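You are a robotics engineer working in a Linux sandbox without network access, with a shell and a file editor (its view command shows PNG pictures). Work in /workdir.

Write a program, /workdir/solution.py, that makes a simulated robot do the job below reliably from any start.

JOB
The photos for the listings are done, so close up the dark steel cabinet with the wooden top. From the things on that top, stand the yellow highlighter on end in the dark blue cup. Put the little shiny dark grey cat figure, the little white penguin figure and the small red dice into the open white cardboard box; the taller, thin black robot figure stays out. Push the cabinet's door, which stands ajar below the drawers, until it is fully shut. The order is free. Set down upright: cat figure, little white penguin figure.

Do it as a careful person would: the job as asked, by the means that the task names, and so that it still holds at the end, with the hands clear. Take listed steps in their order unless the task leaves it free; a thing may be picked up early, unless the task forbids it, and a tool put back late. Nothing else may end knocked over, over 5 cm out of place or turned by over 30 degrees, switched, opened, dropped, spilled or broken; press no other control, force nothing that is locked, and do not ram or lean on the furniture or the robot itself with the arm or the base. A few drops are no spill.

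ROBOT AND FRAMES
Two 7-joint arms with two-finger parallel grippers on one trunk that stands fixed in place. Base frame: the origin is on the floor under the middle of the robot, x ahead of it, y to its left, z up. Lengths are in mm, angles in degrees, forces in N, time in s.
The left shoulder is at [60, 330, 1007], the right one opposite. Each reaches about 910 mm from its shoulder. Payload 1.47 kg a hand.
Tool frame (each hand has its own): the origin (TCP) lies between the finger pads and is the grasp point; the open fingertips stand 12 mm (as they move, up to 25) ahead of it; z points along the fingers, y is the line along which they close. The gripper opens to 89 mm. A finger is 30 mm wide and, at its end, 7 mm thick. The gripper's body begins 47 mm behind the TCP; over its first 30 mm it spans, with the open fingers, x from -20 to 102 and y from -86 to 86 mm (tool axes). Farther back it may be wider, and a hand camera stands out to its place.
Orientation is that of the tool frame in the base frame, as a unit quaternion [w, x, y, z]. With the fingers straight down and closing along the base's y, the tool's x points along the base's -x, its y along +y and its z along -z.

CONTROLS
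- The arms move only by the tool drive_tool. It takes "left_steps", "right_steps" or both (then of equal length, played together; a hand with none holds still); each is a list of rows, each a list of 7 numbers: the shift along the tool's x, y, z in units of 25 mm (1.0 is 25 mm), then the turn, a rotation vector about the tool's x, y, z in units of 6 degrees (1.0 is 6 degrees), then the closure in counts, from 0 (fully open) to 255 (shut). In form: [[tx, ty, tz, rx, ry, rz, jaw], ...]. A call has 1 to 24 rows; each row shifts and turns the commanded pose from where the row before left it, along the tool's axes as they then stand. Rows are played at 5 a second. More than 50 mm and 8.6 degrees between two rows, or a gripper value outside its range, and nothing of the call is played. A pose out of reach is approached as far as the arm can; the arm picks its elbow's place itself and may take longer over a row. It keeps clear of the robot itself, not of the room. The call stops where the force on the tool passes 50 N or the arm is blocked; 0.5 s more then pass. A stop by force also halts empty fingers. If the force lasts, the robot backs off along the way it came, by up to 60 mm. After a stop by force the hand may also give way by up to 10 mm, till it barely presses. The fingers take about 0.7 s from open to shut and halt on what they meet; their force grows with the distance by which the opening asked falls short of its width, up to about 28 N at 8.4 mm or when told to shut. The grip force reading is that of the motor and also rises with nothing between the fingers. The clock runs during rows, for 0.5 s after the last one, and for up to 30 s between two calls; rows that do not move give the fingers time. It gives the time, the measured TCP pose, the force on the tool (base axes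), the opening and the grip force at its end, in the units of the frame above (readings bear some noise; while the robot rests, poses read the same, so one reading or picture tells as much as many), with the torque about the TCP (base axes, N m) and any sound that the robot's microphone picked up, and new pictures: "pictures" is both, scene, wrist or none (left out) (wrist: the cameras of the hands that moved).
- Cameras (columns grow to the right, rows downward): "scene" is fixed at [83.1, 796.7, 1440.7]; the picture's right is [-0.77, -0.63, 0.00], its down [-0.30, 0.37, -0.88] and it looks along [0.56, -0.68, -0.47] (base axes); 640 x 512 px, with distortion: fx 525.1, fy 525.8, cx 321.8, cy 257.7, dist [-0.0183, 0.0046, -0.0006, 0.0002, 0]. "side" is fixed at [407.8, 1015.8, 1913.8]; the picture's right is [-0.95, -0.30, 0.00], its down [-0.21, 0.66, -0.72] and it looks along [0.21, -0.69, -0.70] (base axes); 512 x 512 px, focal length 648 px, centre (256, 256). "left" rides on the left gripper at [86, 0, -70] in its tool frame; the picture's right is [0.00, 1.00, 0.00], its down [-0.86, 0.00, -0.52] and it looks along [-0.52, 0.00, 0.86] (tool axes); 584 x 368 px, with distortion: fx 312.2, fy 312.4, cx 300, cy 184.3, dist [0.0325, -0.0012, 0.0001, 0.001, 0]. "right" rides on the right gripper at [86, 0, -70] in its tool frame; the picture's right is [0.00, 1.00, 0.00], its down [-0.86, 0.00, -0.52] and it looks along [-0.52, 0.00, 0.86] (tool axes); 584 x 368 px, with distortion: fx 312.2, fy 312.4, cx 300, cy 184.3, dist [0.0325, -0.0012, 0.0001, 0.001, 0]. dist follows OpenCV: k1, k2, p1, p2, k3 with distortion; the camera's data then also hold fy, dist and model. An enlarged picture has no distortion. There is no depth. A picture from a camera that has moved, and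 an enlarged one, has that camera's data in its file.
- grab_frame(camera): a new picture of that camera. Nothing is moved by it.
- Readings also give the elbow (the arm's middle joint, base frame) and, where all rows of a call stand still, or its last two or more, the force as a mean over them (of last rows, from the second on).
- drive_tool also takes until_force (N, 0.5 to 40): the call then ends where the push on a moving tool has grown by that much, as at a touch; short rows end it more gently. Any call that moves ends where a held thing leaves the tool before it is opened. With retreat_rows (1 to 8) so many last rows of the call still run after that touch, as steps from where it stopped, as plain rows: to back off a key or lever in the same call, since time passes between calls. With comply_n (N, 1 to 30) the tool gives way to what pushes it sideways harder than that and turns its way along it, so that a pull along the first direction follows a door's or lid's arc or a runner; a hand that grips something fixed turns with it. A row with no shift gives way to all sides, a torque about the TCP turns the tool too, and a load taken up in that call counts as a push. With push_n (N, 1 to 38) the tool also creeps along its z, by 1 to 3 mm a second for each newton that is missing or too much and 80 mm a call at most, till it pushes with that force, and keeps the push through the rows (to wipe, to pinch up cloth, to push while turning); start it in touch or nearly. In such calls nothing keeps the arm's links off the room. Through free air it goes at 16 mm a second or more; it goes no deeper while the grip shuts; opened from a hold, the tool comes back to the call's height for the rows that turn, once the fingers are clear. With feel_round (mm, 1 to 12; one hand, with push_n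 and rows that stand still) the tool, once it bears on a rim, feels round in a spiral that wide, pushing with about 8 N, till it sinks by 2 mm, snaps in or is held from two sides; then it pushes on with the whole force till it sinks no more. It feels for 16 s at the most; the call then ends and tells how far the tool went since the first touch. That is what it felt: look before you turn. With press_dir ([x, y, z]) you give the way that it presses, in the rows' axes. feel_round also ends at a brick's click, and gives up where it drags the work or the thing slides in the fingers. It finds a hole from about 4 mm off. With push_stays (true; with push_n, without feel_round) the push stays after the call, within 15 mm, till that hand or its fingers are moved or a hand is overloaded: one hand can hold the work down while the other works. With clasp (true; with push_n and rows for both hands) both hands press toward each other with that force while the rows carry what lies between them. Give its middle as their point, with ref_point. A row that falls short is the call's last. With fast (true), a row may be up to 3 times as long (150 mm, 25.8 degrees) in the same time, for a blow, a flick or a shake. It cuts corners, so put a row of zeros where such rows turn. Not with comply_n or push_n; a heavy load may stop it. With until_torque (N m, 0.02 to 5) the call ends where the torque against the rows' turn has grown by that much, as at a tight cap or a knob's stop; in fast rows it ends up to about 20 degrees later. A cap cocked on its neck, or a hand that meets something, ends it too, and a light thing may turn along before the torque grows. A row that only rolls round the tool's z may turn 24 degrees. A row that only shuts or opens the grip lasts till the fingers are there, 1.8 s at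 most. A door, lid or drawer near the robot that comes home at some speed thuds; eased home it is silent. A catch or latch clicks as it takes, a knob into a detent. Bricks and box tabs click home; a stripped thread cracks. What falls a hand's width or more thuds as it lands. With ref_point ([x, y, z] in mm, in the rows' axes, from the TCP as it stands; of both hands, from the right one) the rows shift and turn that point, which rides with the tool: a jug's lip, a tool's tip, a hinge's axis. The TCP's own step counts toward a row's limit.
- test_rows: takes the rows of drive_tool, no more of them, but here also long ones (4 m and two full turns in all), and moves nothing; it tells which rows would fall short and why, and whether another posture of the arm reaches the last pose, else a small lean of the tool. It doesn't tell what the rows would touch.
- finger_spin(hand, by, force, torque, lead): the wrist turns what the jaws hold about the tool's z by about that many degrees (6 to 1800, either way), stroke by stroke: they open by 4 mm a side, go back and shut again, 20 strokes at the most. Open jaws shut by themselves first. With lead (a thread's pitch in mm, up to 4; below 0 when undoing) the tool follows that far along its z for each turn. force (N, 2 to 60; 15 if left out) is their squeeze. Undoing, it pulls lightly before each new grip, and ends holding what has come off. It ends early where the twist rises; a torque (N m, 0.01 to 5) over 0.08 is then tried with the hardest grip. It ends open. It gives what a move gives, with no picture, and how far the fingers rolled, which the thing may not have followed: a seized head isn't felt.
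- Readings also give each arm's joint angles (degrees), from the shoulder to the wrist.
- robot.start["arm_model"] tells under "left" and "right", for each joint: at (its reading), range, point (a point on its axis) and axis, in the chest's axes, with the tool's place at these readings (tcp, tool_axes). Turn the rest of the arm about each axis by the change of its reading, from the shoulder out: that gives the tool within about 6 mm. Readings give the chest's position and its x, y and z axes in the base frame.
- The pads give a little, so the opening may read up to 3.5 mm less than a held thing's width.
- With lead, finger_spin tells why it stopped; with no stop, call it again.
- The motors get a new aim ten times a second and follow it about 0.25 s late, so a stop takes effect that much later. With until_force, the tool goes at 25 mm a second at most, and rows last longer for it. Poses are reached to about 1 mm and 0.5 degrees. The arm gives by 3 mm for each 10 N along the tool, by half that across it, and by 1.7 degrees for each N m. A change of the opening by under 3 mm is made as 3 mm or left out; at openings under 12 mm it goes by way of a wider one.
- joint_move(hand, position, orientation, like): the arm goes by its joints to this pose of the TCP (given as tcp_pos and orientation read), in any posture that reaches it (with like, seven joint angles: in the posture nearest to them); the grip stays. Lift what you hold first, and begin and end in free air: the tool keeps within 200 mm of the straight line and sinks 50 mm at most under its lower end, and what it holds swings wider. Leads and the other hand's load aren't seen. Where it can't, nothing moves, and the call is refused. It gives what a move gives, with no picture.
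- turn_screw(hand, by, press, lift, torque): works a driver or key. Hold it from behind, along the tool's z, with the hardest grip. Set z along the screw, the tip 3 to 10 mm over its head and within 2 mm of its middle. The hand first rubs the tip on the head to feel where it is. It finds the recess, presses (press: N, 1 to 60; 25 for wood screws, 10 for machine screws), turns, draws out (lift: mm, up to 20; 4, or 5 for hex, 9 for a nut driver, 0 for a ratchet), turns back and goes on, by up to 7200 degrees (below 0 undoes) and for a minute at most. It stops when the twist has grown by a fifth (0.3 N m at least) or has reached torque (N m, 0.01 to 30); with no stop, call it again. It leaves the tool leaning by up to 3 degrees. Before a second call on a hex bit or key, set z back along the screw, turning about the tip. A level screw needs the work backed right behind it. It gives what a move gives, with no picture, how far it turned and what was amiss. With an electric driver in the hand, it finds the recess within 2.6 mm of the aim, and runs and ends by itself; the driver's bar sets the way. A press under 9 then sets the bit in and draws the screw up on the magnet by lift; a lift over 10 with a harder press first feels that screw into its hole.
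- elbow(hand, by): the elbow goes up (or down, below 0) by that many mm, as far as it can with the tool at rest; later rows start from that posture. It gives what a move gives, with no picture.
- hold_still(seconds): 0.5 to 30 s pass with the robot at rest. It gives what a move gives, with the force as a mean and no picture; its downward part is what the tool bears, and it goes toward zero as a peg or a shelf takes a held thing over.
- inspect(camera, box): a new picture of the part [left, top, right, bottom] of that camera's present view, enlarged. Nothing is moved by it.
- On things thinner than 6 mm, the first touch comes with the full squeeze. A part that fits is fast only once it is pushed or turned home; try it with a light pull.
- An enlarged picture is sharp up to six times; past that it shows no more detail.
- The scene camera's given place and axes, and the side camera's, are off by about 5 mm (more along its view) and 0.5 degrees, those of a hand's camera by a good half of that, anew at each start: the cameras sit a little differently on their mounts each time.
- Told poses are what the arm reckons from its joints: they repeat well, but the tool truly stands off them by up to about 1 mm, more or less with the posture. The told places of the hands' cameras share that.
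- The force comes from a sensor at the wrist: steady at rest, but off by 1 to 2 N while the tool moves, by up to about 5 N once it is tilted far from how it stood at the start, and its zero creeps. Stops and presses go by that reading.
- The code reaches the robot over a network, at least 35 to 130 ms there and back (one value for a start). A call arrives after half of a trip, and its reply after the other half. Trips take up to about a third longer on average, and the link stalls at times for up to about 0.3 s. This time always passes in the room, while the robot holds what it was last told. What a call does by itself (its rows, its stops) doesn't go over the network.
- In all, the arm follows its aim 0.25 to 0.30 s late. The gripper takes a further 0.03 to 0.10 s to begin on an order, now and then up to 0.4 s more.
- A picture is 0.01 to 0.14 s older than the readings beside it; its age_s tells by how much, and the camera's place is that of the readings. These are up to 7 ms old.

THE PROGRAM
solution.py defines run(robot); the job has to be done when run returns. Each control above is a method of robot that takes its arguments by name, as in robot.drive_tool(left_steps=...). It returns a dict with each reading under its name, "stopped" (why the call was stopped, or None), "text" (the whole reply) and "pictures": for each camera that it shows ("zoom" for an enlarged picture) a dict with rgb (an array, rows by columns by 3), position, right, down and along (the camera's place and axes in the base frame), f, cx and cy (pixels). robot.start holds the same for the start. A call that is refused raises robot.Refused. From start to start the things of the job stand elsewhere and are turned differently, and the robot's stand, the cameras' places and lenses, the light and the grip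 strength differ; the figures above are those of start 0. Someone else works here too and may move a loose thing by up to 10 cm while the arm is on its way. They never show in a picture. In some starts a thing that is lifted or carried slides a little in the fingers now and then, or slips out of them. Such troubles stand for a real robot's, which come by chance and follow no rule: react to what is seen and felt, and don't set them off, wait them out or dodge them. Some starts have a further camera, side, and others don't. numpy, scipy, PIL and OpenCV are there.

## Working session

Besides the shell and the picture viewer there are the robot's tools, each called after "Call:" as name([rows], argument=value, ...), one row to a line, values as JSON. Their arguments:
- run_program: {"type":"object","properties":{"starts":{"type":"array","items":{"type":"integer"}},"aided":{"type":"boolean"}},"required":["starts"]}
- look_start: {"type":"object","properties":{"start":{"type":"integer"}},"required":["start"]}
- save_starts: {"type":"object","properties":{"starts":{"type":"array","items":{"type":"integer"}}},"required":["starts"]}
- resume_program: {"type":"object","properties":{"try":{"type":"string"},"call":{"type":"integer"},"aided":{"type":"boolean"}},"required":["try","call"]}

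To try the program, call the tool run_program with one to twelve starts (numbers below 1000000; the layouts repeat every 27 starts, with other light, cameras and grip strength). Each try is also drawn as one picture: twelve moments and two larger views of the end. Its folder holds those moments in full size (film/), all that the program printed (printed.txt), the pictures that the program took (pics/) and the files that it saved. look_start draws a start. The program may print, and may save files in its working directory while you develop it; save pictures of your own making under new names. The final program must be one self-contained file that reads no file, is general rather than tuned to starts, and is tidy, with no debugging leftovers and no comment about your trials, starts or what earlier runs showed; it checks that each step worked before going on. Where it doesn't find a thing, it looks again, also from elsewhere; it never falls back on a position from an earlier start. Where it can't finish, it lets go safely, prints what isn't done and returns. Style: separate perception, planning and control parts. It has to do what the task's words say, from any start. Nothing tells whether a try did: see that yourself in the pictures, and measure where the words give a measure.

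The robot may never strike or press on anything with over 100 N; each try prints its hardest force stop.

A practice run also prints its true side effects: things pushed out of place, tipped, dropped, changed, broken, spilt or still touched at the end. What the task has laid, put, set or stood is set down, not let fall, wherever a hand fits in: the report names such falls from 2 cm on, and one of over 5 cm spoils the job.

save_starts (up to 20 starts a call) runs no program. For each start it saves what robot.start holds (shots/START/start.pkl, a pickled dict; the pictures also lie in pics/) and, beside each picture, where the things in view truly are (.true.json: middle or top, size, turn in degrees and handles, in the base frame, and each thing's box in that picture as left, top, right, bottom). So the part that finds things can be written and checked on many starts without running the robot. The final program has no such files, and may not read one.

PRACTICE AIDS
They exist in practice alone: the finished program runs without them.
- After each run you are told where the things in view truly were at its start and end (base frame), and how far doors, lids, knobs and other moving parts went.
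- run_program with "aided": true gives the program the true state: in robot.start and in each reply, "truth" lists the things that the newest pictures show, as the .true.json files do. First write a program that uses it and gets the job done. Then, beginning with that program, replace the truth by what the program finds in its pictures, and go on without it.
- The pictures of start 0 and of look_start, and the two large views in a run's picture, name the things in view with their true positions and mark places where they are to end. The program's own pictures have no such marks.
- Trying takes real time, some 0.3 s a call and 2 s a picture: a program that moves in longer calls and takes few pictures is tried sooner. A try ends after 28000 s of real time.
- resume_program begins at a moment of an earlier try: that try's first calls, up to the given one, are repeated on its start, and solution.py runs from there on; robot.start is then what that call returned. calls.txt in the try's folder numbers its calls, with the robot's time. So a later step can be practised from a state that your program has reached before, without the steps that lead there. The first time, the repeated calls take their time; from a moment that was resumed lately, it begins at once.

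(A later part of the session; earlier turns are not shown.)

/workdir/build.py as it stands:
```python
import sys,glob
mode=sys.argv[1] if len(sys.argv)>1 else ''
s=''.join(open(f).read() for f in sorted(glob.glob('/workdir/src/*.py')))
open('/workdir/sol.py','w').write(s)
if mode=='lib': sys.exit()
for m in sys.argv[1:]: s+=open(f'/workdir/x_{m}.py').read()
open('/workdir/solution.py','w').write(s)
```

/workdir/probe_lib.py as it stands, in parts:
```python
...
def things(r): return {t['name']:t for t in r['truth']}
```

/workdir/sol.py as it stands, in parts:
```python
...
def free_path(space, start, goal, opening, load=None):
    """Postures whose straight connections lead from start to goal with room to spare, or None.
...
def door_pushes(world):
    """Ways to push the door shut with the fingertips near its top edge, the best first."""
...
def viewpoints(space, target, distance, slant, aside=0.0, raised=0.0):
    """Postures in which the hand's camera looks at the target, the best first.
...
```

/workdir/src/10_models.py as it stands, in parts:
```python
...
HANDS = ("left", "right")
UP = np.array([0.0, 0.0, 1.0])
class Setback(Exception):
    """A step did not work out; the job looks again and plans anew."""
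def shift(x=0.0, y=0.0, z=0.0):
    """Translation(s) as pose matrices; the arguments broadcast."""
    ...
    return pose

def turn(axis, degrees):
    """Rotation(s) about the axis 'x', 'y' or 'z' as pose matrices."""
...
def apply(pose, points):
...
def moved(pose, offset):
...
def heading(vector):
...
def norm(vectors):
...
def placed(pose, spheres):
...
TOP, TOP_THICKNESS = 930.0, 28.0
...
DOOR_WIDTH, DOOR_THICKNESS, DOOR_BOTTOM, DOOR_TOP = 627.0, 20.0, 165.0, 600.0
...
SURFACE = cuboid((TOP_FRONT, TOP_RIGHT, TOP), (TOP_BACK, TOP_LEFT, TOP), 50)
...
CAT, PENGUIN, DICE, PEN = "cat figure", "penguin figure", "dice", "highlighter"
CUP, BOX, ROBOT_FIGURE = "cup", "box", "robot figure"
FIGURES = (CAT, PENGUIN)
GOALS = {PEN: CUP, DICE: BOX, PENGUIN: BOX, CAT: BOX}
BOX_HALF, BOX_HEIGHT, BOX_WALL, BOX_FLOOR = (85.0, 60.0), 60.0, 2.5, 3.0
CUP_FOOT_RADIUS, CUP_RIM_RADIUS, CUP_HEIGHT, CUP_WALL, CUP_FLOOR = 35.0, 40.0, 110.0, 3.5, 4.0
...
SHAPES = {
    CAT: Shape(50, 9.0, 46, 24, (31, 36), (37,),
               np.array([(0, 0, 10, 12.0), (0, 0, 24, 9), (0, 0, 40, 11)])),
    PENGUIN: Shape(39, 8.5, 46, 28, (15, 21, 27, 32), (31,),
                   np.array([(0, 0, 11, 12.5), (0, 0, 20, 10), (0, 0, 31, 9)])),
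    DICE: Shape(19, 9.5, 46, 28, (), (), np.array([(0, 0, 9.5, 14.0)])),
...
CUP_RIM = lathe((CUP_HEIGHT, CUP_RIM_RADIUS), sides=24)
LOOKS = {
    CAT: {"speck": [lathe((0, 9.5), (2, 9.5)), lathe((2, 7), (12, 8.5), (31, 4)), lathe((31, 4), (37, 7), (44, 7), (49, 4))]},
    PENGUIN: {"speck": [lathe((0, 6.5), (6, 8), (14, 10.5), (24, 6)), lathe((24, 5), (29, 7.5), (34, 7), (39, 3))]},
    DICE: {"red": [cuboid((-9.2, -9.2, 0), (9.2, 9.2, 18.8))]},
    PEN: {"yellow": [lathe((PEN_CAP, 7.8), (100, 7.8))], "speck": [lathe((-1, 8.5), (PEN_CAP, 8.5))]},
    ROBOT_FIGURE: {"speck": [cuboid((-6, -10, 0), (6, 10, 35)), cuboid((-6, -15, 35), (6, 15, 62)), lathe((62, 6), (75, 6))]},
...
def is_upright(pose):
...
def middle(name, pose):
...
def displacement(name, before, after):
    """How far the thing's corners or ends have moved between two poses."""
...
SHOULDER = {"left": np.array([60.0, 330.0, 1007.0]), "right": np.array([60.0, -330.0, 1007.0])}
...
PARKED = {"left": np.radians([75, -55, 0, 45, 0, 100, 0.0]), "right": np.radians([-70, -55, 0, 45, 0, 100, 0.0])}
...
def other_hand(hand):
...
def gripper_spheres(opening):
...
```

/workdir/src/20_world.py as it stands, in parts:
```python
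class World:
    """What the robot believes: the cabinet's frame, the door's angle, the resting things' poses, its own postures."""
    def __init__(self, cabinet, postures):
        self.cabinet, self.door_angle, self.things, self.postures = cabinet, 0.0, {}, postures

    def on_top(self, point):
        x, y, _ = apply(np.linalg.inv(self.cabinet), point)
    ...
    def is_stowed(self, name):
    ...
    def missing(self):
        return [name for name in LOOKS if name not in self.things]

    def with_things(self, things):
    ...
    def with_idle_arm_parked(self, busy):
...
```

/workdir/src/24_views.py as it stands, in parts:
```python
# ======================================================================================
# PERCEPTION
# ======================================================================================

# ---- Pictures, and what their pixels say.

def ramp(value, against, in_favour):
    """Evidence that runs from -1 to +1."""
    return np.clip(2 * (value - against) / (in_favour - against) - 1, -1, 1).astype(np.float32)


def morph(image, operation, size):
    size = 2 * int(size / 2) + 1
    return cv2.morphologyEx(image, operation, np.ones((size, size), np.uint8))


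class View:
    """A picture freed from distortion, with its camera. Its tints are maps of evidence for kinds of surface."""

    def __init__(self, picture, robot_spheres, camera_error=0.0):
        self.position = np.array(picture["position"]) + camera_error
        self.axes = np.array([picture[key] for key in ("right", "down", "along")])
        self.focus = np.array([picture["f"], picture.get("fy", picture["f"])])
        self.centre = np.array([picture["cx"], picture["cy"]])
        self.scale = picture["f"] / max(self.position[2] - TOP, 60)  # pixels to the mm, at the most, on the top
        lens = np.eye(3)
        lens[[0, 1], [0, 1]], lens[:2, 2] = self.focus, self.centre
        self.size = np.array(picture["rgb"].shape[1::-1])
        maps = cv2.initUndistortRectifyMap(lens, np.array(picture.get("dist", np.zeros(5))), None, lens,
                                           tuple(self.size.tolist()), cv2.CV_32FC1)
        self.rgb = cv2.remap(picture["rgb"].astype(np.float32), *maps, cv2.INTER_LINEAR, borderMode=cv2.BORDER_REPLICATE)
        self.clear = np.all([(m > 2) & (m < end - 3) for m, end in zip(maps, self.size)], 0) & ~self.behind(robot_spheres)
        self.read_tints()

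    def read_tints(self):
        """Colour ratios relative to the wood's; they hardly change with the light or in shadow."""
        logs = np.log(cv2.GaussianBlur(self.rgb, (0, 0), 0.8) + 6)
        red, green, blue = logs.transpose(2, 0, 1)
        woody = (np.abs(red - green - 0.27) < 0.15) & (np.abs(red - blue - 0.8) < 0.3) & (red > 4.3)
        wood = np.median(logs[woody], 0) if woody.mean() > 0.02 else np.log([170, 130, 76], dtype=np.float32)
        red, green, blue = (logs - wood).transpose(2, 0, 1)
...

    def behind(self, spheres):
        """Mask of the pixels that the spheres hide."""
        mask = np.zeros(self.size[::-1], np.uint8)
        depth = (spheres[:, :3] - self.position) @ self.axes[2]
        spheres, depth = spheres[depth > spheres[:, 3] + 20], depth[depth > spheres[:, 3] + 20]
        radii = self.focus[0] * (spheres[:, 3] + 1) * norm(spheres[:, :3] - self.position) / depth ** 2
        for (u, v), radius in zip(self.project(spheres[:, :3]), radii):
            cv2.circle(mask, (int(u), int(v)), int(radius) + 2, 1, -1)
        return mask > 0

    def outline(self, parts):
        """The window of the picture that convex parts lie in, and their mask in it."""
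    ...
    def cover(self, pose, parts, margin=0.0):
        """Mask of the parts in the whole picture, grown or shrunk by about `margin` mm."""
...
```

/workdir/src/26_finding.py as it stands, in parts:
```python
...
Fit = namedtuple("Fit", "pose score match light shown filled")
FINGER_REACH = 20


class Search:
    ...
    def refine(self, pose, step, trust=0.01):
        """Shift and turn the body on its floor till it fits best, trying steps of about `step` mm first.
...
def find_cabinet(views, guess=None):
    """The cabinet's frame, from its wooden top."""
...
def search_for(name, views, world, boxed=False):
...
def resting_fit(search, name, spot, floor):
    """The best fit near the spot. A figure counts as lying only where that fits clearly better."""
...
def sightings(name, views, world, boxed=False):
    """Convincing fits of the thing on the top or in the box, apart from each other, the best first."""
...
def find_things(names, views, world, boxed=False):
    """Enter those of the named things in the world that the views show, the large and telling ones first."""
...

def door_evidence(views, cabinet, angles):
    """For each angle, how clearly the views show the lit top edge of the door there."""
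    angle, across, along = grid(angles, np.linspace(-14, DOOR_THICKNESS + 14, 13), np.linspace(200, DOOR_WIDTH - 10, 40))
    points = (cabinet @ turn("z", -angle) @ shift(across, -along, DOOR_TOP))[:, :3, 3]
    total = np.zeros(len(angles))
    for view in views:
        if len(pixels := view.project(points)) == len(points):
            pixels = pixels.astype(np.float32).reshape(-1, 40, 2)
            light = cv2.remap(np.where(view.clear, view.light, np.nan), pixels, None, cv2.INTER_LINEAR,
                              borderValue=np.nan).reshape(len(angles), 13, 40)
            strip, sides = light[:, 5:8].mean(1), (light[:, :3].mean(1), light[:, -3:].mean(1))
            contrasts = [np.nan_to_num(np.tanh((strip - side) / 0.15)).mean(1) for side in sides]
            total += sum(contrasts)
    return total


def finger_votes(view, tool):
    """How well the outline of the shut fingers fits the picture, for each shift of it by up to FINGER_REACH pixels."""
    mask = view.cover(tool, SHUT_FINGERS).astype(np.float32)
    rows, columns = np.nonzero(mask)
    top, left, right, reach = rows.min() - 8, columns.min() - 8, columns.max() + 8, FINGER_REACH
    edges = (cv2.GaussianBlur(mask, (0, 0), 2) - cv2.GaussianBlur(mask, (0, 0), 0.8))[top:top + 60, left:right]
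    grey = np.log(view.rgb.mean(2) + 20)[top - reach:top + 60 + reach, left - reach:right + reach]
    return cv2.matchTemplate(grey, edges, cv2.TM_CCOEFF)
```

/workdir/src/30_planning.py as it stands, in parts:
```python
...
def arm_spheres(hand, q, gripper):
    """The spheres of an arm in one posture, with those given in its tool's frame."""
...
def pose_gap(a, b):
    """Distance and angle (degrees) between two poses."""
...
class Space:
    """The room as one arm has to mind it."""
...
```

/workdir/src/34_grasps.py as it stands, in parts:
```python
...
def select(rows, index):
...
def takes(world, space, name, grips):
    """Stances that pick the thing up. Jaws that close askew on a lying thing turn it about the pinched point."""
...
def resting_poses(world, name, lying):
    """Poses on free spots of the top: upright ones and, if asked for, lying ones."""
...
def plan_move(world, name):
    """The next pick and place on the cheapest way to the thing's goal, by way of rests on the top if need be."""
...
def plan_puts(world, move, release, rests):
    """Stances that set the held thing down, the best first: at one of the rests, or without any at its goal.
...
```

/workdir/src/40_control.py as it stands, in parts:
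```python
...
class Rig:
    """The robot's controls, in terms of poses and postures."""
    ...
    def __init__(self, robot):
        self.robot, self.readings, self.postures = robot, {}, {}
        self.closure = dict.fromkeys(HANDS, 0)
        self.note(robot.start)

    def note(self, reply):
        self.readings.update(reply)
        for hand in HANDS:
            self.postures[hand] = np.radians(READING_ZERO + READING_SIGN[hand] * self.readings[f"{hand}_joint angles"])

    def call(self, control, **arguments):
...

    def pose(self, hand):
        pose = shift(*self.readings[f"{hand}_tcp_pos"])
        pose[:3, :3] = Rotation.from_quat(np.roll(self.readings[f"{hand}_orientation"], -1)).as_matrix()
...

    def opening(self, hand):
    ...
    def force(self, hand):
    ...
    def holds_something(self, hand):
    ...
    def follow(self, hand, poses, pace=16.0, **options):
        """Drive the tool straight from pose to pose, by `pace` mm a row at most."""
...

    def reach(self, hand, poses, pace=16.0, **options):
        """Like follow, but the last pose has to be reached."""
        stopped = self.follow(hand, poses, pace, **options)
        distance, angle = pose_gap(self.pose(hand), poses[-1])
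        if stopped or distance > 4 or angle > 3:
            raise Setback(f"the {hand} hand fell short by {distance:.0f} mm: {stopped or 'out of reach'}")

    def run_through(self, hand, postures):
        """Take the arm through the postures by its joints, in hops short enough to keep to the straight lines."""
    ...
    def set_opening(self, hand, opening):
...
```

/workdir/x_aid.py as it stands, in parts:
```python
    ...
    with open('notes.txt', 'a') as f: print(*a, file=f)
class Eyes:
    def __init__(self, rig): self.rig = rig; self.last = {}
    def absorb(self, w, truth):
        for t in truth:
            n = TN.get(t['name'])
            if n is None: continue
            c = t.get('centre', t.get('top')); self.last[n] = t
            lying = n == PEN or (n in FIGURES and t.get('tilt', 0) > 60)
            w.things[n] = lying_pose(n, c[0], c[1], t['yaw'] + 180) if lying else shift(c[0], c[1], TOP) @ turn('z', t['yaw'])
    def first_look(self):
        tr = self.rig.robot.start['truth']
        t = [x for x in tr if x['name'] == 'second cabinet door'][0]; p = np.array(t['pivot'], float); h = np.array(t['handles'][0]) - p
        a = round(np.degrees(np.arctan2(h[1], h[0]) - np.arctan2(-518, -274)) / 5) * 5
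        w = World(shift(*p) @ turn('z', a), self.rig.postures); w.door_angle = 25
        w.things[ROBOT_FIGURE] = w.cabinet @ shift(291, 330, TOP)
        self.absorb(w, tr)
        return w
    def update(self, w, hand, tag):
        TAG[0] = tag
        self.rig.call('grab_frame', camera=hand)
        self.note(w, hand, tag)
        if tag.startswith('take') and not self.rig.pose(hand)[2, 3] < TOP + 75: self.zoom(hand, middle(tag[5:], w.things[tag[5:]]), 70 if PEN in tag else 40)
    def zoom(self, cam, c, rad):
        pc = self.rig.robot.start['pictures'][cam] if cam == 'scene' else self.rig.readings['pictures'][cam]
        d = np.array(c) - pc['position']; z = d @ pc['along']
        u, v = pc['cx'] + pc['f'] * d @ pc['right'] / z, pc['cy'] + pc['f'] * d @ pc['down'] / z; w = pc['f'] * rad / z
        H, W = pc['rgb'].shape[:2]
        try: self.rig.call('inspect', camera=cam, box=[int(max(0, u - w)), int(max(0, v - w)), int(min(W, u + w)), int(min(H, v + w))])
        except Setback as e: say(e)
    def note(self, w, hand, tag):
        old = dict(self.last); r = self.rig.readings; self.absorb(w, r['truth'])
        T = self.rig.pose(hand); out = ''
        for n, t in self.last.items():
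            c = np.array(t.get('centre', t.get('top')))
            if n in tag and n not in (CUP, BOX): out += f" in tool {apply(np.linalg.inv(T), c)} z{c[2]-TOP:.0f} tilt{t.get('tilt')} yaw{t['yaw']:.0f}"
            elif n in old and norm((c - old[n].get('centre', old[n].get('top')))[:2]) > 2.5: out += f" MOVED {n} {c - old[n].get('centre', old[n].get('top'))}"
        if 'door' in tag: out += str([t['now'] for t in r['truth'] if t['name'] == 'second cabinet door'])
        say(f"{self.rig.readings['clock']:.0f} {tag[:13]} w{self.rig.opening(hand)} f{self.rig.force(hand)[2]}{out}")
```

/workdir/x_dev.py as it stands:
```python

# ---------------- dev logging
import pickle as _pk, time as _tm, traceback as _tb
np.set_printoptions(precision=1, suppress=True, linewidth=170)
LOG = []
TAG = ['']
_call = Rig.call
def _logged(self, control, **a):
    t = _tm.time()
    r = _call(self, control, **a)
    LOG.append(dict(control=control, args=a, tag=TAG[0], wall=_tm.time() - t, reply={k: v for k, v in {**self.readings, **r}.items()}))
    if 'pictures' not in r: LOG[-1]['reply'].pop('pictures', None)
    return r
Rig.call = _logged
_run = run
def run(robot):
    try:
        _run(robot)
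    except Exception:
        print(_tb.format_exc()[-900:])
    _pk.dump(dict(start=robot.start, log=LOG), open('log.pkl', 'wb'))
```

```bash
cd /workdir && python3 - <<'E'
def sub(f,a,b,n=1):
    s=open(f).read();assert s.count(a)>=1,(f,a);open(f,'w').write(s.replace(a,b) if n==0 else s.replace(a,b,n))
sub('src/24_views.py','''    def __init__(self, picture, robot_spheres, camera_error=0.0):
        self.position = np.array(picture["position"]) + camera_error''','''    def __init__(self, picture):
        self.position = np.array(picture["position"], float)''')
sub('src/24_views.py',' & ~self.behind(robot_spheres)','')
sub('src/24_views.py','''    def behind(self, spheres):
        """Mask of the pixels that the spheres hide."""''','''    def hide(self, spheres):
        """Disregard the pixels that the spheres cover."""''')
sub('src/24_views.py','        return mask > 0\n\n    def outline','        self.clear &= mask == 0\n\n    def outline')
sub('src/26_finding.py','FINGER_REACH = 20\n','')
sub('src/26_finding.py','''def door_evidence(views, cabinet, angles):
    """For each angle, how clearly the views show the lit top edge of the door there."""
''','''def find_door_angle(views, cabinet):
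    """The angle at which the views show the lit top edge of the door standing out, or None."""
    angles = np.arange(6, 61, 0.5)
''')
sub('src/26_finding.py','''            total += sum(contrasts)
    return total
''','''            total += sum(contrasts)
    return angles[total.argmax()] if total.max() > 0.8 else None
''')
s=open('src/26_finding.py').read();i=s.index('def finger_votes');fv=s[i:].rstrip()+'\n';open('src/26_finding.py','w').write(s[:i])
open('src/28_eyes.py','w').write('''# ---- Keeping the world up to date.

FINGER_REACH, FINGER_DISTANCE = 20, 116.0  # pixels that the fingers may be off, and their distance from the camera


'''+fv+'''

class Eyes:
    """Takes the pictures. Whenever a hand's jaws are shut, it learns how that hand's camera really sits."""

    def __init__(self, rig):
        self.rig, self.votes = rig, {}

    def view(self, camera, picture=None):
        view = View(picture or self.rig.picture(camera))
        if camera in HANDS and self.rig.opening(camera) < 1:
            self.votes[camera] = self.votes.get(camera, 0) + finger_votes(view, self.rig.pose(camera))
        if camera in self.votes:
            pixels = np.array(cv2.minMaxLoc(self.votes[camera])[3]) - FINGER_REACH
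            view.position -= (pixels / view.focus * FINGER_DISTANCE) @ view.axes[:2]
        view.hide(self.rig.body())
        return view

    def fixed_views(self):
        return [self.view(camera) for camera in self.rig.cameras if camera not in HANDS]


def world_from(views, postures):
    """The world with its cabinet and door but no things yet, or None if the cabinet does not show."""
    fit = find_cabinet(views)
    if fit is None or fit.match < 0.3:
        return None
    world = World(fit.pose, postures)
    world.door_angle = find_door_angle(views, fit.pose) or 0.0
    return world


def things_on_top(views, world):
    """All things found anew. The cup and the box keep their contents unless they have moved."""
    seen, inside = world.with_things({}), {container: world.contents(container) for container in (CUP, BOX)}
    find_things([name for name in LOOKS if name not in inside[CUP] + inside[BOX]], views, seen)
    for container, contents in inside.items():
        if contents and container in seen.things and displacement(container, world.things[container], seen.things[container]) < 10:
            seen.things.update({name: world.things[name] for name in (container, *contents)})
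    return seen.things


def tracked(name, views, world):
    """The thing's pose as close views show it, or None if it is gone. It stays as it was if they cannot tell."""
    is_container = name in (BOX, CUP)
    search = search_for(name, views, world, name in world.contents(BOX))
    fit = search.refine(world.things[name], 4, 0.1 if is_container else 0.3)
    if fit.shown < 0.25:
        return world.things[name]
    return fit.pose if fit.match > (0.6 if is_container else -0.2) else None


def check_box(views, world):
    """Bring the box's contents up to date, and look in it for the things that are missing."""
    for name in world.contents(BOX):
        search, believed = search_for(name, views, world, boxed=True), world.things.pop(name)
        fit = resting_fit(search, name, middle(name, believed), TOP + BOX_FLOOR)
        if fit.shown < 0.25 or fit.match > -0.1:
            unchanged = fit.shown < 0.25 or displacement(name, believed, fit.pose) < 6
            world.things[name] = believed if unchanged else fit.pose
    find_things([name for name in world.missing() if name in GOALS], views, world, boxed=True)


def shows_pen_in_cup(view, world):
    mouth = view.cover(world.things[CUP], [CUP_RIM], -4) & view.clear
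    scale = view.focus[0] / norm(world.things[CUP][:3, 3] + CUP_HEIGHT / 2 * UP - view.position)
    return np.sum(mouth & (view.tints["yellow"] > 0.3)) > 40 * scale ** 2


''')
sub('src/40_control.py','''        self.closure = dict.fromkeys(HANDS, 0)
''','''        self.cameras, self.sounds = list(robot.start["pictures"]), []
        self.closure = dict.fromkeys(HANDS, 0)
        self.loads = dict.fromkeys(HANDS)  # spheres, in the tool's frame, of what each hand holds
''')
sub('src/40_control.py','''        self.readings.update(reply)
''','''        self.readings.update(reply)
        self.sounds.append(str(reply.get("heard")))
''')
sub('src/40_control.py','''    def pose(self, hand):''','''    def picture(self, camera):
        return self.call("grab_frame", camera=camera)["pictures"][camera]

    def body(self):
        """Spheres that stand in for the arms and what they hold."""
        spheres = []
        for hand, load in self.loads.items():
            gripper = gripper_spheres(self.opening(hand))
            spheres.append(arm_spheres(hand, self.postures[hand], gripper if load is None else np.r_[gripper, load + (0, 0, 0, 4)]))
        return np.concatenate(spheres)

    def pose(self, hand):''')
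sub('src/40_control.py','''    def reach(self, hand, poses, pace=16.0, **options):
        """Like follow, but the last pose has to be reached."""
        stopped = self.follow(hand, poses, pace, **options)
        distance, angle = pose_gap(self.pose(hand), poses[-1])
        if stopped or distance > 4 or angle > 3:
            raise Setback(f"the {hand} hand fell short by {distance:.0f} mm: {stopped or 'out of reach'}")
''','''    def reach(self, hand, poses, pace=16.0, slack=5.0, **options):
        """Like follow, but the last pose has to be reached."""
        stopped = self.follow(hand, poses, pace, **options)
        distance, angle = pose_gap(self.pose(hand), poses[-1])
        if stopped or max(distance, angle) > slack:
            raise Setback(f"the {hand} hand fell short by {distance:.0f} mm: {stopped or 'out of reach'}")

    def touch(self, hand, pose, force, pace):
        """Move gently toward the pose till something resists for certain. Returns whether it did."""
        before = self.force(hand)
        for _ in range(4):
            if not self.follow(hand, [pose], pace, until_force=force):
                break
            if norm(self.force(hand) - before) > force / 2:
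                return True
        return False

    def withdraw(self, hand, way):
        """Rise along what is left of a way that leads up into free air."""
        ahead = way[way[:, 2, 3] > self.pose(hand)[2, 3] + 2]
        return self.follow(hand, ahead, pace=11) if len(ahead) else None
''')
open('src/50_job.py','w').write('''# ======================================================================================
# THE JOB
# ======================================================================================

class Drift(Setback):
    """A thing was seen somewhat off its expected place; its new pose is known."""


class Job:
    ORDER = (PEN, DICE, PENGUIN, CAT)
    MOST_ATTEMPTS = 7
    GUARD = 8.0  # N: no descent goes on against more
    # Spots of the top to look at, in the cabinet's frame, and from how far. Later rounds follow if something is missing.
    SURVEY = ((((210, 280), (210, 70), (210, -130)), 420),
              (((130, -180), (330, -60), (110, 60), (330, 230), (110, 300), (230, 540)), 320))
    DOOR_LOOKOUTS = (((-110, -330, DOOR_TOP), 600, 10), ((-110, -400, DOOR_TOP), 450, 25))

    def __init__(self, robot):
        self.rig = Rig(robot)
        self.eyes = Eyes(self.rig)
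        self.world, self.door_is_shut = None, False

    # ---- Getting about.

    def go(self, hand, postures):
        """Bring the arm into the first of the postures that it finds a free way to. Returns its index."""
        rig, space = self.rig, Space(self.world, hand)
        for index in sorted({0, 1, len(postures) // 3, 2 * len(postures) // 3} & set(range(len(postures)))):
            path = free_path(space, rig.postures[hand], postures[index], rig.opening(hand), rig.loads[hand])
            if path is not None:
                rig.run_through(hand, path)
                return index
        raise Setback(f"the {hand} arm finds no free way")

    def park(self, hand):
        if np.abs(self.rig.postures[hand] - PARKED[hand]).max() > 0.1:
            self.go(hand, [PARKED[hand]])

    def travel(self, hand, postures):
        """Like go, with the other arm out of the way and empty jaws shut."""
        self.park(other_hand(hand))
        self.rig.set_opening(hand, 0)
        return self.go(hand, postures)

    # ---- Looking.

    def look(self, hand, target, distance, slant, **aim):
        """Views of the target: one from the hand's camera, or none if the arm cannot get it there."""
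        postures = viewpoints(Space(self.world.with_idle_arm_parked(hand), hand), target, distance, slant, **aim)
        if not len(postures):
            return []
        self.travel(hand, postures)
        return [self.eyes.view(hand)]

    def find_furniture(self):
        """Find the cabinet in the start's pictures, or else in more that are taken with the hands turned."""
        views = [self.eyes.view(*item) for item in self.rig.robot.start["pictures"].items()]
        for swing in (25, -50, 25):
            self.world = world_from(views, self.rig.postures)
            if self.world:
                return
            for hand in HANDS:
                self.rig.reach(hand, [self.rig.pose(hand) @ turn("z", swing)])
            views = [self.eyes.view(camera) for camera in self.rig.cameras]
        raise Setback("the cabinet is nowhere to be seen")

    def scout(self):
        """The hand that is nearer to the middle of the top."""
        centre = apply(self.world.cabinet, SURFACE.mean(0))
        return min(HANDS, key=lambda hand: norm(SHOULDER[hand] - centre))

    def survey(self):
        """Look over the top, then into the box and the cup, then more closely, till nothing is missing."""
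        world, hand, views = self.world, self.scout(), []
        before = world.with_things(world.things)
        for spots, distance in self.SURVEY:
            for spot in spots:
                views += self.look(hand, apply(world.cabinet, (*spot, TOP)), distance, 25)
            world.cabinet = before.cabinet = find_cabinet(views, world.cabinet).pose
            world.things = things_on_top(views, before)
            if BOX in world.things and set(world.missing()) & set(GOALS):
                self.look_into_box(hand)
            if CUP in world.things and PEN in world.missing():
                self.look_into_cup(hand)
            if not world.missing():
                return
            before.things.update(world.things)

    def look_into_box(self, hand):
        views, centre = [], self.world.things[BOX][:3, 3]
        for aside in (-50, 50):
            views += self.look(hand, centre, 250, 22, aside=aside, raised=9)
        box = tracked(BOX, views, self.world)
        if box is not None:
            self.world.things[BOX] = box
        check_box(views, self.world)

    def look_into_cup(self, hand):
        world, cup = self.world, self.world.things[CUP]
        world.things.pop(PEN, None)
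        for aside in (0, 60, -60):
            for view in self.look(hand, cup[:3, 3] + CUP_HEIGHT * UP, 190, 5, aside=aside, raised=9):
                if shows_pen_in_cup(view, world):
                    world.things[PEN] = cup @ shift(z=CUP_FLOOR)
                    return

    def find_container(self, hand, container):
        """Look for the cup or the box, with a thing in the hand, after it has been moved."""
        world, views = self.world, self.eyes.fixed_views()
        for distance in (260, 380):
            views += self.look(hand, world.things[container][:3, 3], distance, 30, raised=9)
            others = world.with_things({name: pose for name, pose in world.things.items() if name not in world.contents(container)})
            for fit in sightings(container, views, others)[:1]:
                world.things = {**others.things, container: fit.pose}
                if container == BOX and len(others.missing()) > 1:
                    self.look_into_box(hand)
                return
        raise Setback(f"the {container} is gone")

    # ---- Picking and placing.

    def descend(self, hand, way, stops, name):
        """Go down the way from stop to stop, looking each time whether the named thing is still there.

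        Returns the way, shifted to where the thing was seen from the upper stops.
        """
        world = self.world
        for stop in stops:
            self.rig.reach(hand, [way[stop]], pace=5, until_force=self.GUARD)
            before, seen = world.things[name], tracked(name, [self.eyes.view(hand)], world)
            is_high = stop >= len(way) - 2
            if seen is None or displacement(name, before, seen) > (25 if is_high else 9):
                raise Setback(f"the {name} is not where it was")
            if is_high:
                world.things[name] = seen
                if displacement(name, before, seen) > 7:
                    raise Drift(f"the {name} is a little off")
                way = moved(way, middle(name, seen) - middle(name, before))
        return way

    def pick(self, move):
        rig, hand, name = self.rig, move.hand, move.name
        take = select(move.takes, self.travel(hand, move.takes.high))
        way = take.way
        try:
            way = self.descend(hand, way, [4], name)
            rig.set_opening(hand, take.opening)
            way = self.descend(hand, way, [3, 2, 1], name)
            rig.reach(hand, way[:1], pace=4, until_force=self.GUARD)
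            rig.set_opening(hand, 0)
            del self.world.things[name]
            rig.loads[hand] = placed(np.linalg.inv(move.grip), SHAPES[name].spheres)
        finally:
            rig.withdraw(hand, way)
        if not rig.holds_something(hand):
            raise Setback(f"the {name} is not in the hand")

    def set_down(self, move, rests):
        """Set the held thing down at its goal, or at one of the rests on the top if any are given."""
        rig, world, hand, name = self.rig, self.world, move.hand, move.name
        puts = plan_puts(world, move, rig.opening(hand) + 9, rests)
        put = select(puts, self.travel(hand, puts.high))
        way = put.way
        try:
            if rests:
                rig.reach(hand, way[:1:-1], pace=5, until_force=self.GUARD)
            else:
                way = self.descend(hand, way, [4, 3, 2], GOALS[name])
            rig.touch(hand, moved(way[0], -1.5 * UP), force=4, pace=1.2)
            if not rig.holds_something(hand):
                raise Setback(f"the {name} slipped out")
            rig.set_opening(hand, put.opening)
            rig.loads[hand], world.things[name] = None, moved(put.thing, (way[0] - put.way[0])[:3, 3])
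        finally:
            rig.withdraw(hand, way)

    def place(self, move):
        """Set the held thing down as planned, or if that keeps failing on a free spot of the top."""
        hand, name, goal = move.hand, move.name, GOALS[move.name]
        for attempt in range(6):
            if attempt < 4:
                rests = [] if move.rest is None else [move.rest]
            else:
                rests = resting_poses(self.world, name, lying=True)
            try:
                return self.set_down(move, rests)
            except Drift:
                continue
            except Setback as setback:
                if not self.rig.holds_something(hand):
                    raise
                print(f"Setting the {name} down failed: {setback}")
                if not rests and attempt < 3:
                    self.find_container(hand, goal)
        raise Setback(f"there is no place for the {name}")

    def let_go(self):
        """Leave both hands empty. What one still holds is lowered till it rests on something."""
        rig = self.rig
        for hand in HANDS:
            if rig.holds_something(hand):
                above = rig.pose(hand)
                rig.touch(hand, moved(above, (TOP - above[2, 3]) * UP), force=4, pace=3)
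                rig.set_opening(hand, rig.opening(hand) + 14)
                rig.withdraw(hand, above[None])
            rig.loads[hand] = None

    def advance(self, name):
        """Bring the thing one move nearer to its goal, and look at the outcome."""
        world, goal = self.world, GOALS[name]
        if name in world.missing() or goal in world.missing():
            return self.survey()
        move = plan_move(world, name)
        if move is None:
            raise Setback(f"no hand can bring the {name} into the {goal}")
        self.pick(move)
        self.place(move)
        if name in world.contents(goal):
            (self.look_into_cup if goal == CUP else self.look_into_box)(move.hand)

    def stow(self, name):
        for _ in range(self.MOST_ATTEMPTS):
            if self.world.is_stowed(name):
                return
            try:
                self.advance(name)
            except Drift:
                continue
            except Setback as setback:
                print(f"Looking again, since {setback}")
                self.let_go()
                self.world.things.pop(name, None)

    # ---- The door.

    def look_at_door(self, lookout):
        """The angle at which the door is seen to stand ajar, or None."""
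        spot, distance, slant = lookout
        return find_door_angle(self.look(self.scout(), apply(self.world.cabinet, spot), distance, slant), self.world.cabinet)

    def push_door(self):
        """Push the door till it stops. Returns whether it latched, or stopped flush with the cabinet's front."""
        rig, pushes, inward = self.rig, door_pushes(self.world), self.world.cabinet[:3, 0]
        if not pushes:
            raise Setback("no hand reaches the door")
        hand = pushes[0].hand
        pushes = [push for push in pushes if push.hand == hand]
        push = pushes[self.travel(hand, [push.posture for push in pushes])]
        heard_before = len(rig.sounds)
        try:
            rig.reach(hand, push.descent, pace=5, slack=12, until_force=15)
            try:
                rig.reach(hand, push.swing[:-1], pace=5, slack=12, until_force=25)
                stopped = rig.follow(hand, [push.swing[-1], moved(push.swing[-1], 15 * inward)], pace=2, until_force=12)
                gap = (push.swing[-1] - rig.pose(hand))[:3, 3] @ inward
            finally:
                rig.follow(hand, [push.swing[2], push.descent[-1]], pace=20)
        finally:
            rig.withdraw(hand, np.array(push.descent[::-1]))
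        return any("click" in sound for sound in rig.sounds[heard_before:]) or (stopped and abs(gap) < 8)

    def shut_door(self):
        world = self.world
        for lookout in 2 * self.DOOR_LOOKOUTS:
            try:
                world.door_angle = self.look_at_door(lookout) or max(world.door_angle, 8.0)
                if self.push_door():
                    world.door_angle = 0.0
                    self.door_is_shut = self.look_at_door(lookout) is None
                if self.door_is_shut:
                    return
            except Setback as setback:
                print(f"Trying the door again, since {setback}")

    # ---- All of it.

    def work(self):
        self.find_furniture()
        for name in 2 * self.ORDER:
            self.stow(name)
        self.shut_door()
        for hand in HANDS:
            self.park(hand)

    def undone(self):
        left = [f"the {name} is not in the {goal} as asked" for name, goal in GOALS.items()
                if not (self.world and self.world.is_stowed(name))]
        return left + ["the door is not shut"] * (not self.door_is_shut)


def run(robot):
    job = Job(robot)
    try:
        job.work()
    except Setback as setback:
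        print(f"Stopped, since {setback}")
        job.let_go()
    print("Not done: " + "; ".join(job.undone()) if job.undone() else "All done.")
''')
open('x_dev.py','w').write('''

# ---------------- dev logging
import pickle as _pk, time as _tm, traceback as _tb
np.set_printoptions(precision=1, suppress=True, linewidth=170)
LOG, VIEWS, TAG, JOB, TRUTH = [], [], [''], [None], {}
TN = {'little cat figure': CAT, 'little penguin figure': PENGUIN, 'dice': DICE, 'highlighter': PEN, 'pen cup': CUP, 'brush cup': CUP, 'open white box': BOX, 'open box': BOX}
def say(*a):
    with open('notes.txt', 'a') as f: print(f"{JOB[0].rig.readings['clock']:.0f}", *a, file=f)
_call = Rig.call
def _logged(self, control, **a):
    r = _call(self, control, **a)
    for t in r.get('truth') or ():
        if t['name'] in TN: TRUTH[TN[t['name']]] = t
    LOG.append(dict(control=control, args=a, tag=TAG[-1], reply={k: v for k, v in {**self.readings, **r}.items() if k not in ('pictures', 'arm_model')}))
    if r.get('stopped') and 'as much as was asked' not in r['stopped']: say('STOP', len(LOG), r['stopped'][:70])
    if r.get('heard') and 'click' not in r['heard']: say('HEARD', r['heard'])
    return r
Rig.call = _logged
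_view = Eyes.view
def _viewed(self, camera, picture=None):
    picture = picture or self.rig.picture(camera)
    v = _view(self, camera, picture); w = JOB[0].world
    VIEWS.append(dict(camera=camera, picture=picture, position=v.position, body=self.rig.body(), tag=TAG[-1], call=len(LOG), truth=dict(TRUTH),
                      cabinet=w and w.cabinet, things=w and dict(w.things), tool=self.rig.pose(camera) if camera in HANDS else None))
    return v
Eyes.view = _viewed
def _errs(w, names):
    out = ''
    for n in names:
        if n not in w.things: out += f' {n[:3]}:MISSING'; continue
        p = w.things[n]; out += f" {n[:3]}{'' if is_upright(p) else '/L'}"
        if n in TRUTH:
            t = TRUTH[n]; out += f"{np.round(middle(n, p) - t.get('centre', t.get('top')))[:2].astype(int).tolist()}".replace(' ', '')
            if n in FIGURES and (t.get('tilt', 0) > 30) == is_upright(p): out += f"!TILT{t['tilt']}"
        else: out += str(np.round(middle(n, p)[:2]).astype(int).tolist()).replace(' ', '')
    return out
def _wrap(method, describe):
    inner = getattr(Job, method)
    def outer(self, *a, **k):
        JOB[0] = self; TAG.append(method); n0 = len(LOG)
        try: r = inner(self, *a, **k)
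        except Setback as e:
            say(f'#{n0}', method, 'X', str(e)[:110]); raise
        finally: TAG.pop()
        say(f'#{n0}', method, describe(self, r, *a)); return r
    setattr(Job, method, outer)
_wrap('find_furniture', lambda j, r: f"{j.world.cabinet[:2, 3]} {heading(j.world.cabinet[:3, 0]):.1f} door {j.world.door_angle}")
_wrap('survey', lambda j, r: _errs(j.world, LOOKS))
_wrap('look_into_box', lambda j, r, h: _errs(j.world, [BOX] + j.world.contents(BOX)) + f" missing {j.world.missing()}")
_wrap('look_into_cup', lambda j, r, h: _errs(j.world, [CUP, PEN]))
_wrap('find_container', lambda j, r, h, c: _errs(j.world, [c]))
_wrap('pick', lambda j, r, m: f"{m.name[:4]} {m.hand[0]} cost {m.cost:.1f} w{j.rig.opening(m.hand)} h{np.linalg.norm(m.grip[:3,3]):.0f} rest {m.rest is not None}")
_wrap('set_down', lambda j, r, m, rests: _errs(j.world, [m.name]) + f" tilt {TRUTH.get(m.name, {}).get('tilt')}")
_wrap('look_at_door', lambda j, r, l: r)
_wrap('push_door', lambda j, r: r)
_touch = Rig.touch
def _touched(self, hand, pose, **k):
    r = _touch(self, hand, pose, **k); say(f"   touch {r} dz{(self.pose(hand) - pose)[2, 3]:.1f} w{self.opening(hand)}"); return r
Rig.touch = _touched
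_run = run
def run(robot):
    try:
        _run(robot)
    except Exception:
        print(_tb.format_exc()[-900:])
    _pk.dump(dict(start={k: v for k, v in robot.start.items() if k != 'pictures'}, log=LOG, views=VIEWS), open('log.pkl', 'wb'))
''')
E
python3 build.py dev && python3 -c "import solution" && df -h /workdir | tail -1 && du -sh runs
```

```text
/dev/vda        252G  2.1G   80G   3% /
426M	runs
```

```bash
cd /workdir && cat > ed.py <<'E'
def sub(f,a,b,n=1):
    f='/workdir/'+f;s=open(f).read();assert s.count(a)>=1,(f,a);open(f,'w').write(s.replace(a,b) if n==0 else s.replace(a,b,n))
def cut(f,a,b,new):
    """replace from the start of a up to (not including) b"""
    f='/workdir/'+f;s=open(f).read();i=s.index(a);j=s.index(b,i+1) if b else len(s);open(f,'w').write(s[:i]+new+s[j:])
E
python3 - <<'E'
from ed import *
sub('src/20_world.py','''self.things, self.postures = cabinet, 0.0, {}, postures
''','''self.things, self.postures = cabinet, 0.0, {}, postures
        self.held = None
''')
sub('src/20_world.py','if name not in self.things]','if name not in self.things and name != self.held]')
J='src/50_job.py'
sub(J,'        before = world.with_things(world.things)\n','')
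sub(J,'world.cabinet = before.cabinet = ','world.cabinet = ')
sub(J,'things_on_top(views, before)','things_on_top(views, world)')
sub(J,'            before.things.update(world.things)\n','')
sub(J,'if container == BOX and len(others.missing()) > 1:','if container == BOX and set(world.missing()) & set(GOALS):')
sub(J,'''                return
        raise Setback(f"the {container} is gone")
''','''                return
''')
sub(J,'''            del self.world.things[name]
''','''            del self.world.things[name]
            self.world.held = name
''')
sub(J,'''            rig.loads[hand], world.things[name] = None, moved(put.thing, (way[0] - put.way[0])[:3, 3])
''','''            rig.loads[hand] = world.held = None
            world.things[name] = moved(put.thing, (way[0] - put.way[0])[:3, 3])
''')
cut(J,'        hand, name, goal = move.hand, move.name, GOALS[move.name]\n','    def advance','''        hand, name, is_stale = move.hand, move.name, False
        for attempt in range(7):
            try:
                if attempt > 4:
                    return self.set_down(move, resting_poses(self.world, name, lying=True))
                if is_stale:
                    self.find_container(hand, GOALS[name])
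                return self.set_down(move, [] if move.rest is None else [move.rest])
            except Setback as setback:
                if not self.rig.holds_something(hand):
                    raise
                is_stale = not isinstance(setback, Drift)
        raise Setback(f"there is no place for the {name}")

    def let_go(self):
        """Leave the hands empty. What one still holds is lowered till it rests on something."""
        rig = self.rig
        for hand in HANDS:
            above = rig.pose(hand)
            if rig.holds_something(hand) and rig.touch(hand, moved(above, (TOP - above[2, 3]) * UP), force=4, pace=3):
                rig.set_opening(hand, rig.opening(hand) + 14)
                rig.withdraw(hand, above[None])
            rig.loads[hand] = self.world.held = None

''')
sub(J,'''        print(f"Stopped, since {setback}")
        job.let_go()
''','''        print(f"Stopped, since {setback}")
''')
E
python3 build.py dev && python3 -c "import solution"
```

```text
(no output)
```

Call:
run_program(starts=[3,11,19], aided=true)

```text
start 3: the program ran to its end; ended at 1597 s after 1280 calls; force stops 0; side effects: none; picture: runs/009_start3/film.png
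truly, at the start (base frame, mm): highlighter middle [477.0, 639.0, 937.0], turned 37.0 degrees; little cat figure middle [619.0, 612.0, 955.0], turned 48.0 degrees; open white box top [389.0, 760.0, 933.0], turned 53.0 degrees; little penguin figure middle [558.0, 550.0, 950.0], turned -87.0 degrees; dice middle [348.0, 584.0, 939.0], turned 32.0 degrees; second cabinet door middle [392.0, 292.0, 382.0], turned to 25.0 degrees (shut 0.0, open 110.0); light tent button middle [483.0, 292.0, 1130.0], slid to -0.0 (shut 0.0, open 2.0); turntable button middle [654.0, 209.0, 988.0], slid to -0.0 (shut 0.0, open 2.0)
truly, at the end (base frame, mm): highlighter middle [286.0, 861.0, 981.0], turned 46.0 degrees; little cat figure middle [347.0, 754.0, 958.0], turned -93.0 degrees; open white box top [390.0, 761.0, 933.0], turned 53.0 degrees; little penguin figure middle [408.0, 785.0, 953.0], turned 125.0 degrees; dice middle [386.0, 739.0, 942.0], turned -97.0 degrees; second cabinet door middle [506.0, 370.0, 382.0], turned to -0.0 degrees (shut 0.0, open 110.0); open box middle [390.0, 761.0, 960.0], turned 53.0 degrees; brush cup middle [294.0, 870.0, 985.0], turned 126.0 degrees
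truly, parts that move: second cabinet door turns from 0 (shut) to 110 (open) degrees: 25 at the start, -0 to 25 on the way, -0 at the end; light tent button slides from 0 (shut) to 2 (open) mm: -0 at the start, -0 to -0 on the way, -0 at the end; turntable button slides from 0 (shut) to 2 (open) mm: -0 at the start, -0 to -0 on the way, -0 at the end; third cabinet shallow drawer slides from 0 (shut) to 320 (open) mm: 0 at the start, 0 to 0 on the way, 0 at the end; second cabinet shallow drawer slides from 0 (shut) to 320 (open) mm: 0 at the start, 0 to 0 on the way, 0 at the end; second cabinet tool drawer slides from 0 (shut) to 320 (open) mm: 0 at the start, 0 to 0 on the way, 0 at the end; turntable plate turns from 0 (shut) to 360 (open) degrees: -0 at the start, -0 to -0 on the way, -0 at the end; second cabinet lowest drawer slides from 0 (shut) to 320 (open) mm: 0 at the start, 0 to 0 on the way, 0 at the end
Not done: the highlighter is not in the cup as asked

start 11: the program ran to its end; ended at 2407 s after 1965 calls; force stops 0; side effects: highlighter on the floor; picture: runs/009_start11/film.png
truly, at the start (base frame, mm): highlighter middle [627.0, -97.0, 937.0], turned 11.0 degrees; pen cup top [621.0, 100.0, 934.0], turned 74.0 degrees; little cat figure middle [629.0, -292.0, 955.0], turned 180.0 degrees; open white box top [815.0, 116.0, 933.0], turned 22.0 degrees; little penguin figure middle [723.0, -178.0, 950.0], turned -141.0 degrees; dice middle [827.0, -118.0, 939.0], turned -5.0 degrees; second cabinet door middle [434.0, -321.0, 382.0], turned to 25.0 degrees (shut 0.0, open 110.0); brush cup middle [621.0, 100.0, 985.0], turned 74.0 degrees; open box middle [815.0, 116.0, 960.0], turned 22.0 degrees
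truly, at the end (base frame, mm): highlighter middle [437.0, -198.0, 7.0], turned -46.0 degrees; little cat figure middle [849.0, 129.0, 958.0], turned -156.0 degrees; open white box top [815.0, 116.0, 933.0], turned 22.0 degrees; little penguin figure middle [825.0, 93.0, 953.0], turned -177.0 degrees; dice middle [781.0, 117.0, 942.0], turned 40.0 degrees; second cabinet door middle [569.0, -347.0, 382.0], turned to -0.0 degrees (shut 0.0, open 110.0)
truly, parts that move: second cabinet door turns from 0 (shut) to 110 (open) degrees: 25 at the start, -0 to 25 on the way, -0 at the end; turntable button slides from 0 (shut) to 2 (open) mm: -0 at the start, -0 to -0 on the way, -0 at the end; turntable plate turns from 0 (shut) to 360 (open) degrees: -0 at the start, -0 to -0 on the way, -0 at the end; third cabinet shallow drawer slides from 0 (shut) to 320 (open) mm: 0 at the start, 0 to 0 on the way, 0 at the end; second cabinet shallow drawer slides from 0 (shut) to 320 (open) mm: 0 at the start, 0 to 0 on the way, 0 at the end; second cabinet tool drawer slides from 0 (shut) to 320 (open) mm: 0 at the start, 0 to 0 on the way, 0 at the end; second cabinet lowest drawer slides from 0 (shut) to 320 (open) mm: 0 at the start, 0 to 0 on the way, 0 at the end; third cabinet tool drawer slides from 0 (shut) to 320 (open) mm: 0 at the start, 0 to 0 on the way, 0 at the end
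Looking again, since the highlighter is not in the hand
Looking again, since the left arm left its path: it took another posture
Looking again, since no hand can bring the penguin figure into the box
Looking again, since no hand can bring the penguin figure into the box
Looking again, since no hand can bring the cat figure into the box
Looking again, since no hand can bring the cat figure into the box
Looking again, since no hand can bring the cat figure into the box
Looking again, since no hand can bring the penguin figure into the box
Looking again, since no hand can bring the penguin figure into the box
Looking again, since no hand can bring the penguin figure into the box
Looking again, since no hand can bring the cat figure into the box
Looking again, since no hand can bring the cat figure into the box
Looking again, since no hand can bring the cat figure into the box
Looking again, since no hand can bring the cat figure into the box
Not done: the highlighter is not in the cup as asked; the penguin figure is not in the box as asked; the cat figure is not in the box as asked

start 19: the program ran to its end; ended at 471 s after 338 calls; force stops 0; side effects: mini penguin tipped; little penguin figure was let fall 3 cm into its place; picture: runs/009_start19/film.png
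truly, at the start (base frame, mm): highlighter middle [656.0, -45.0, 937.0], turned -57.0 degrees; pen cup top [746.0, 78.0, 934.0], turned 143.0 degrees; little cat figure middle [637.0, -190.0, 955.0], turned 102.0 degrees; open white box top [928.0, 239.0, 933.0], turned 159.0 degrees; little penguin figure middle [718.0, -100.0, 950.0], turned 67.0 degrees; dice middle [647.0, 260.0, 939.0], turned -170.0 degrees; second cabinet door middle [434.0, -221.0, 382.0], turned to 25.0 degrees (shut 0.0, open 110.0); turntable button middle [560.0, -465.0, 988.0], slid to -0.0 (shut 0.0, open 2.0)
truly, at the end (base frame, mm): highlighter middle [745.0, 88.0, 981.0], turned -46.0 degrees; pen cup top [746.0, 78.0, 934.0], turned 143.0 degrees; little cat figure middle [880.0, 233.0, 958.0], turned 158.0 degrees; open white box top [928.0, 239.0, 933.0], turned 159.0 degrees; little penguin figure middle [670.0, -30.0, 938.0], turned -148.0 degrees; dice middle [955.0, 211.0, 942.0], turned -79.0 degrees; second cabinet door middle [569.0, -247.0, 382.0], turned to -0.0 degrees (shut 0.0, open 110.0)
truly, parts that move: second cabinet door turns from 0 (shut) to 110 (open) degrees: 25 at the start, -0 to 25 on the way, -0 at the end; turntable button slides from 0 (shut) to 2 (open) mm: -0 at the start, -0 to -0 on the way, -0 at the end; turntable plate turns from 0 (shut) to 360 (open) degrees: -0 at the start, -0 to -0 on the way, -0 at the end; third cabinet shallow drawer slides from 0 (shut) to 320 (open) mm: 0 at the start, 0 to 0 on the way, 0 at the end; second cabinet shallow drawer slides from 0 (shut) to 320 (open) mm: 0 at the start, 0 to 0 on the way, 0 at the end; second cabinet tool drawer slides from 0 (shut) to 320 (open) mm: 0 at the start, 0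 to 0 on the way, 0 at the end; second cabinet lowest drawer slides from 0 (shut) to 320 (open) mm: 0 at the start, 0 to 0 on the way, 0 at the end; third cabinet tool drawer slides from 0 (shut) to 320 (open) mm: 0 at the start, 0 to 0 on the way, 0 at the end
Looking again, since the penguin figure is not in the hand
Looking again, since the penguin figure is not in the hand
Looking again, since the penguin figure is not in the hand
Looking again, since the penguin figure is not in the hand
Looking again, since the penguin figure is not in the hand
Looking again, since the penguin figure is not in the hand
Looking again, since the penguin figure is not in the hand
Trying the door again, since the left arm left its path: it took another posture
Not done: the penguin figure is not in the box as asked
```

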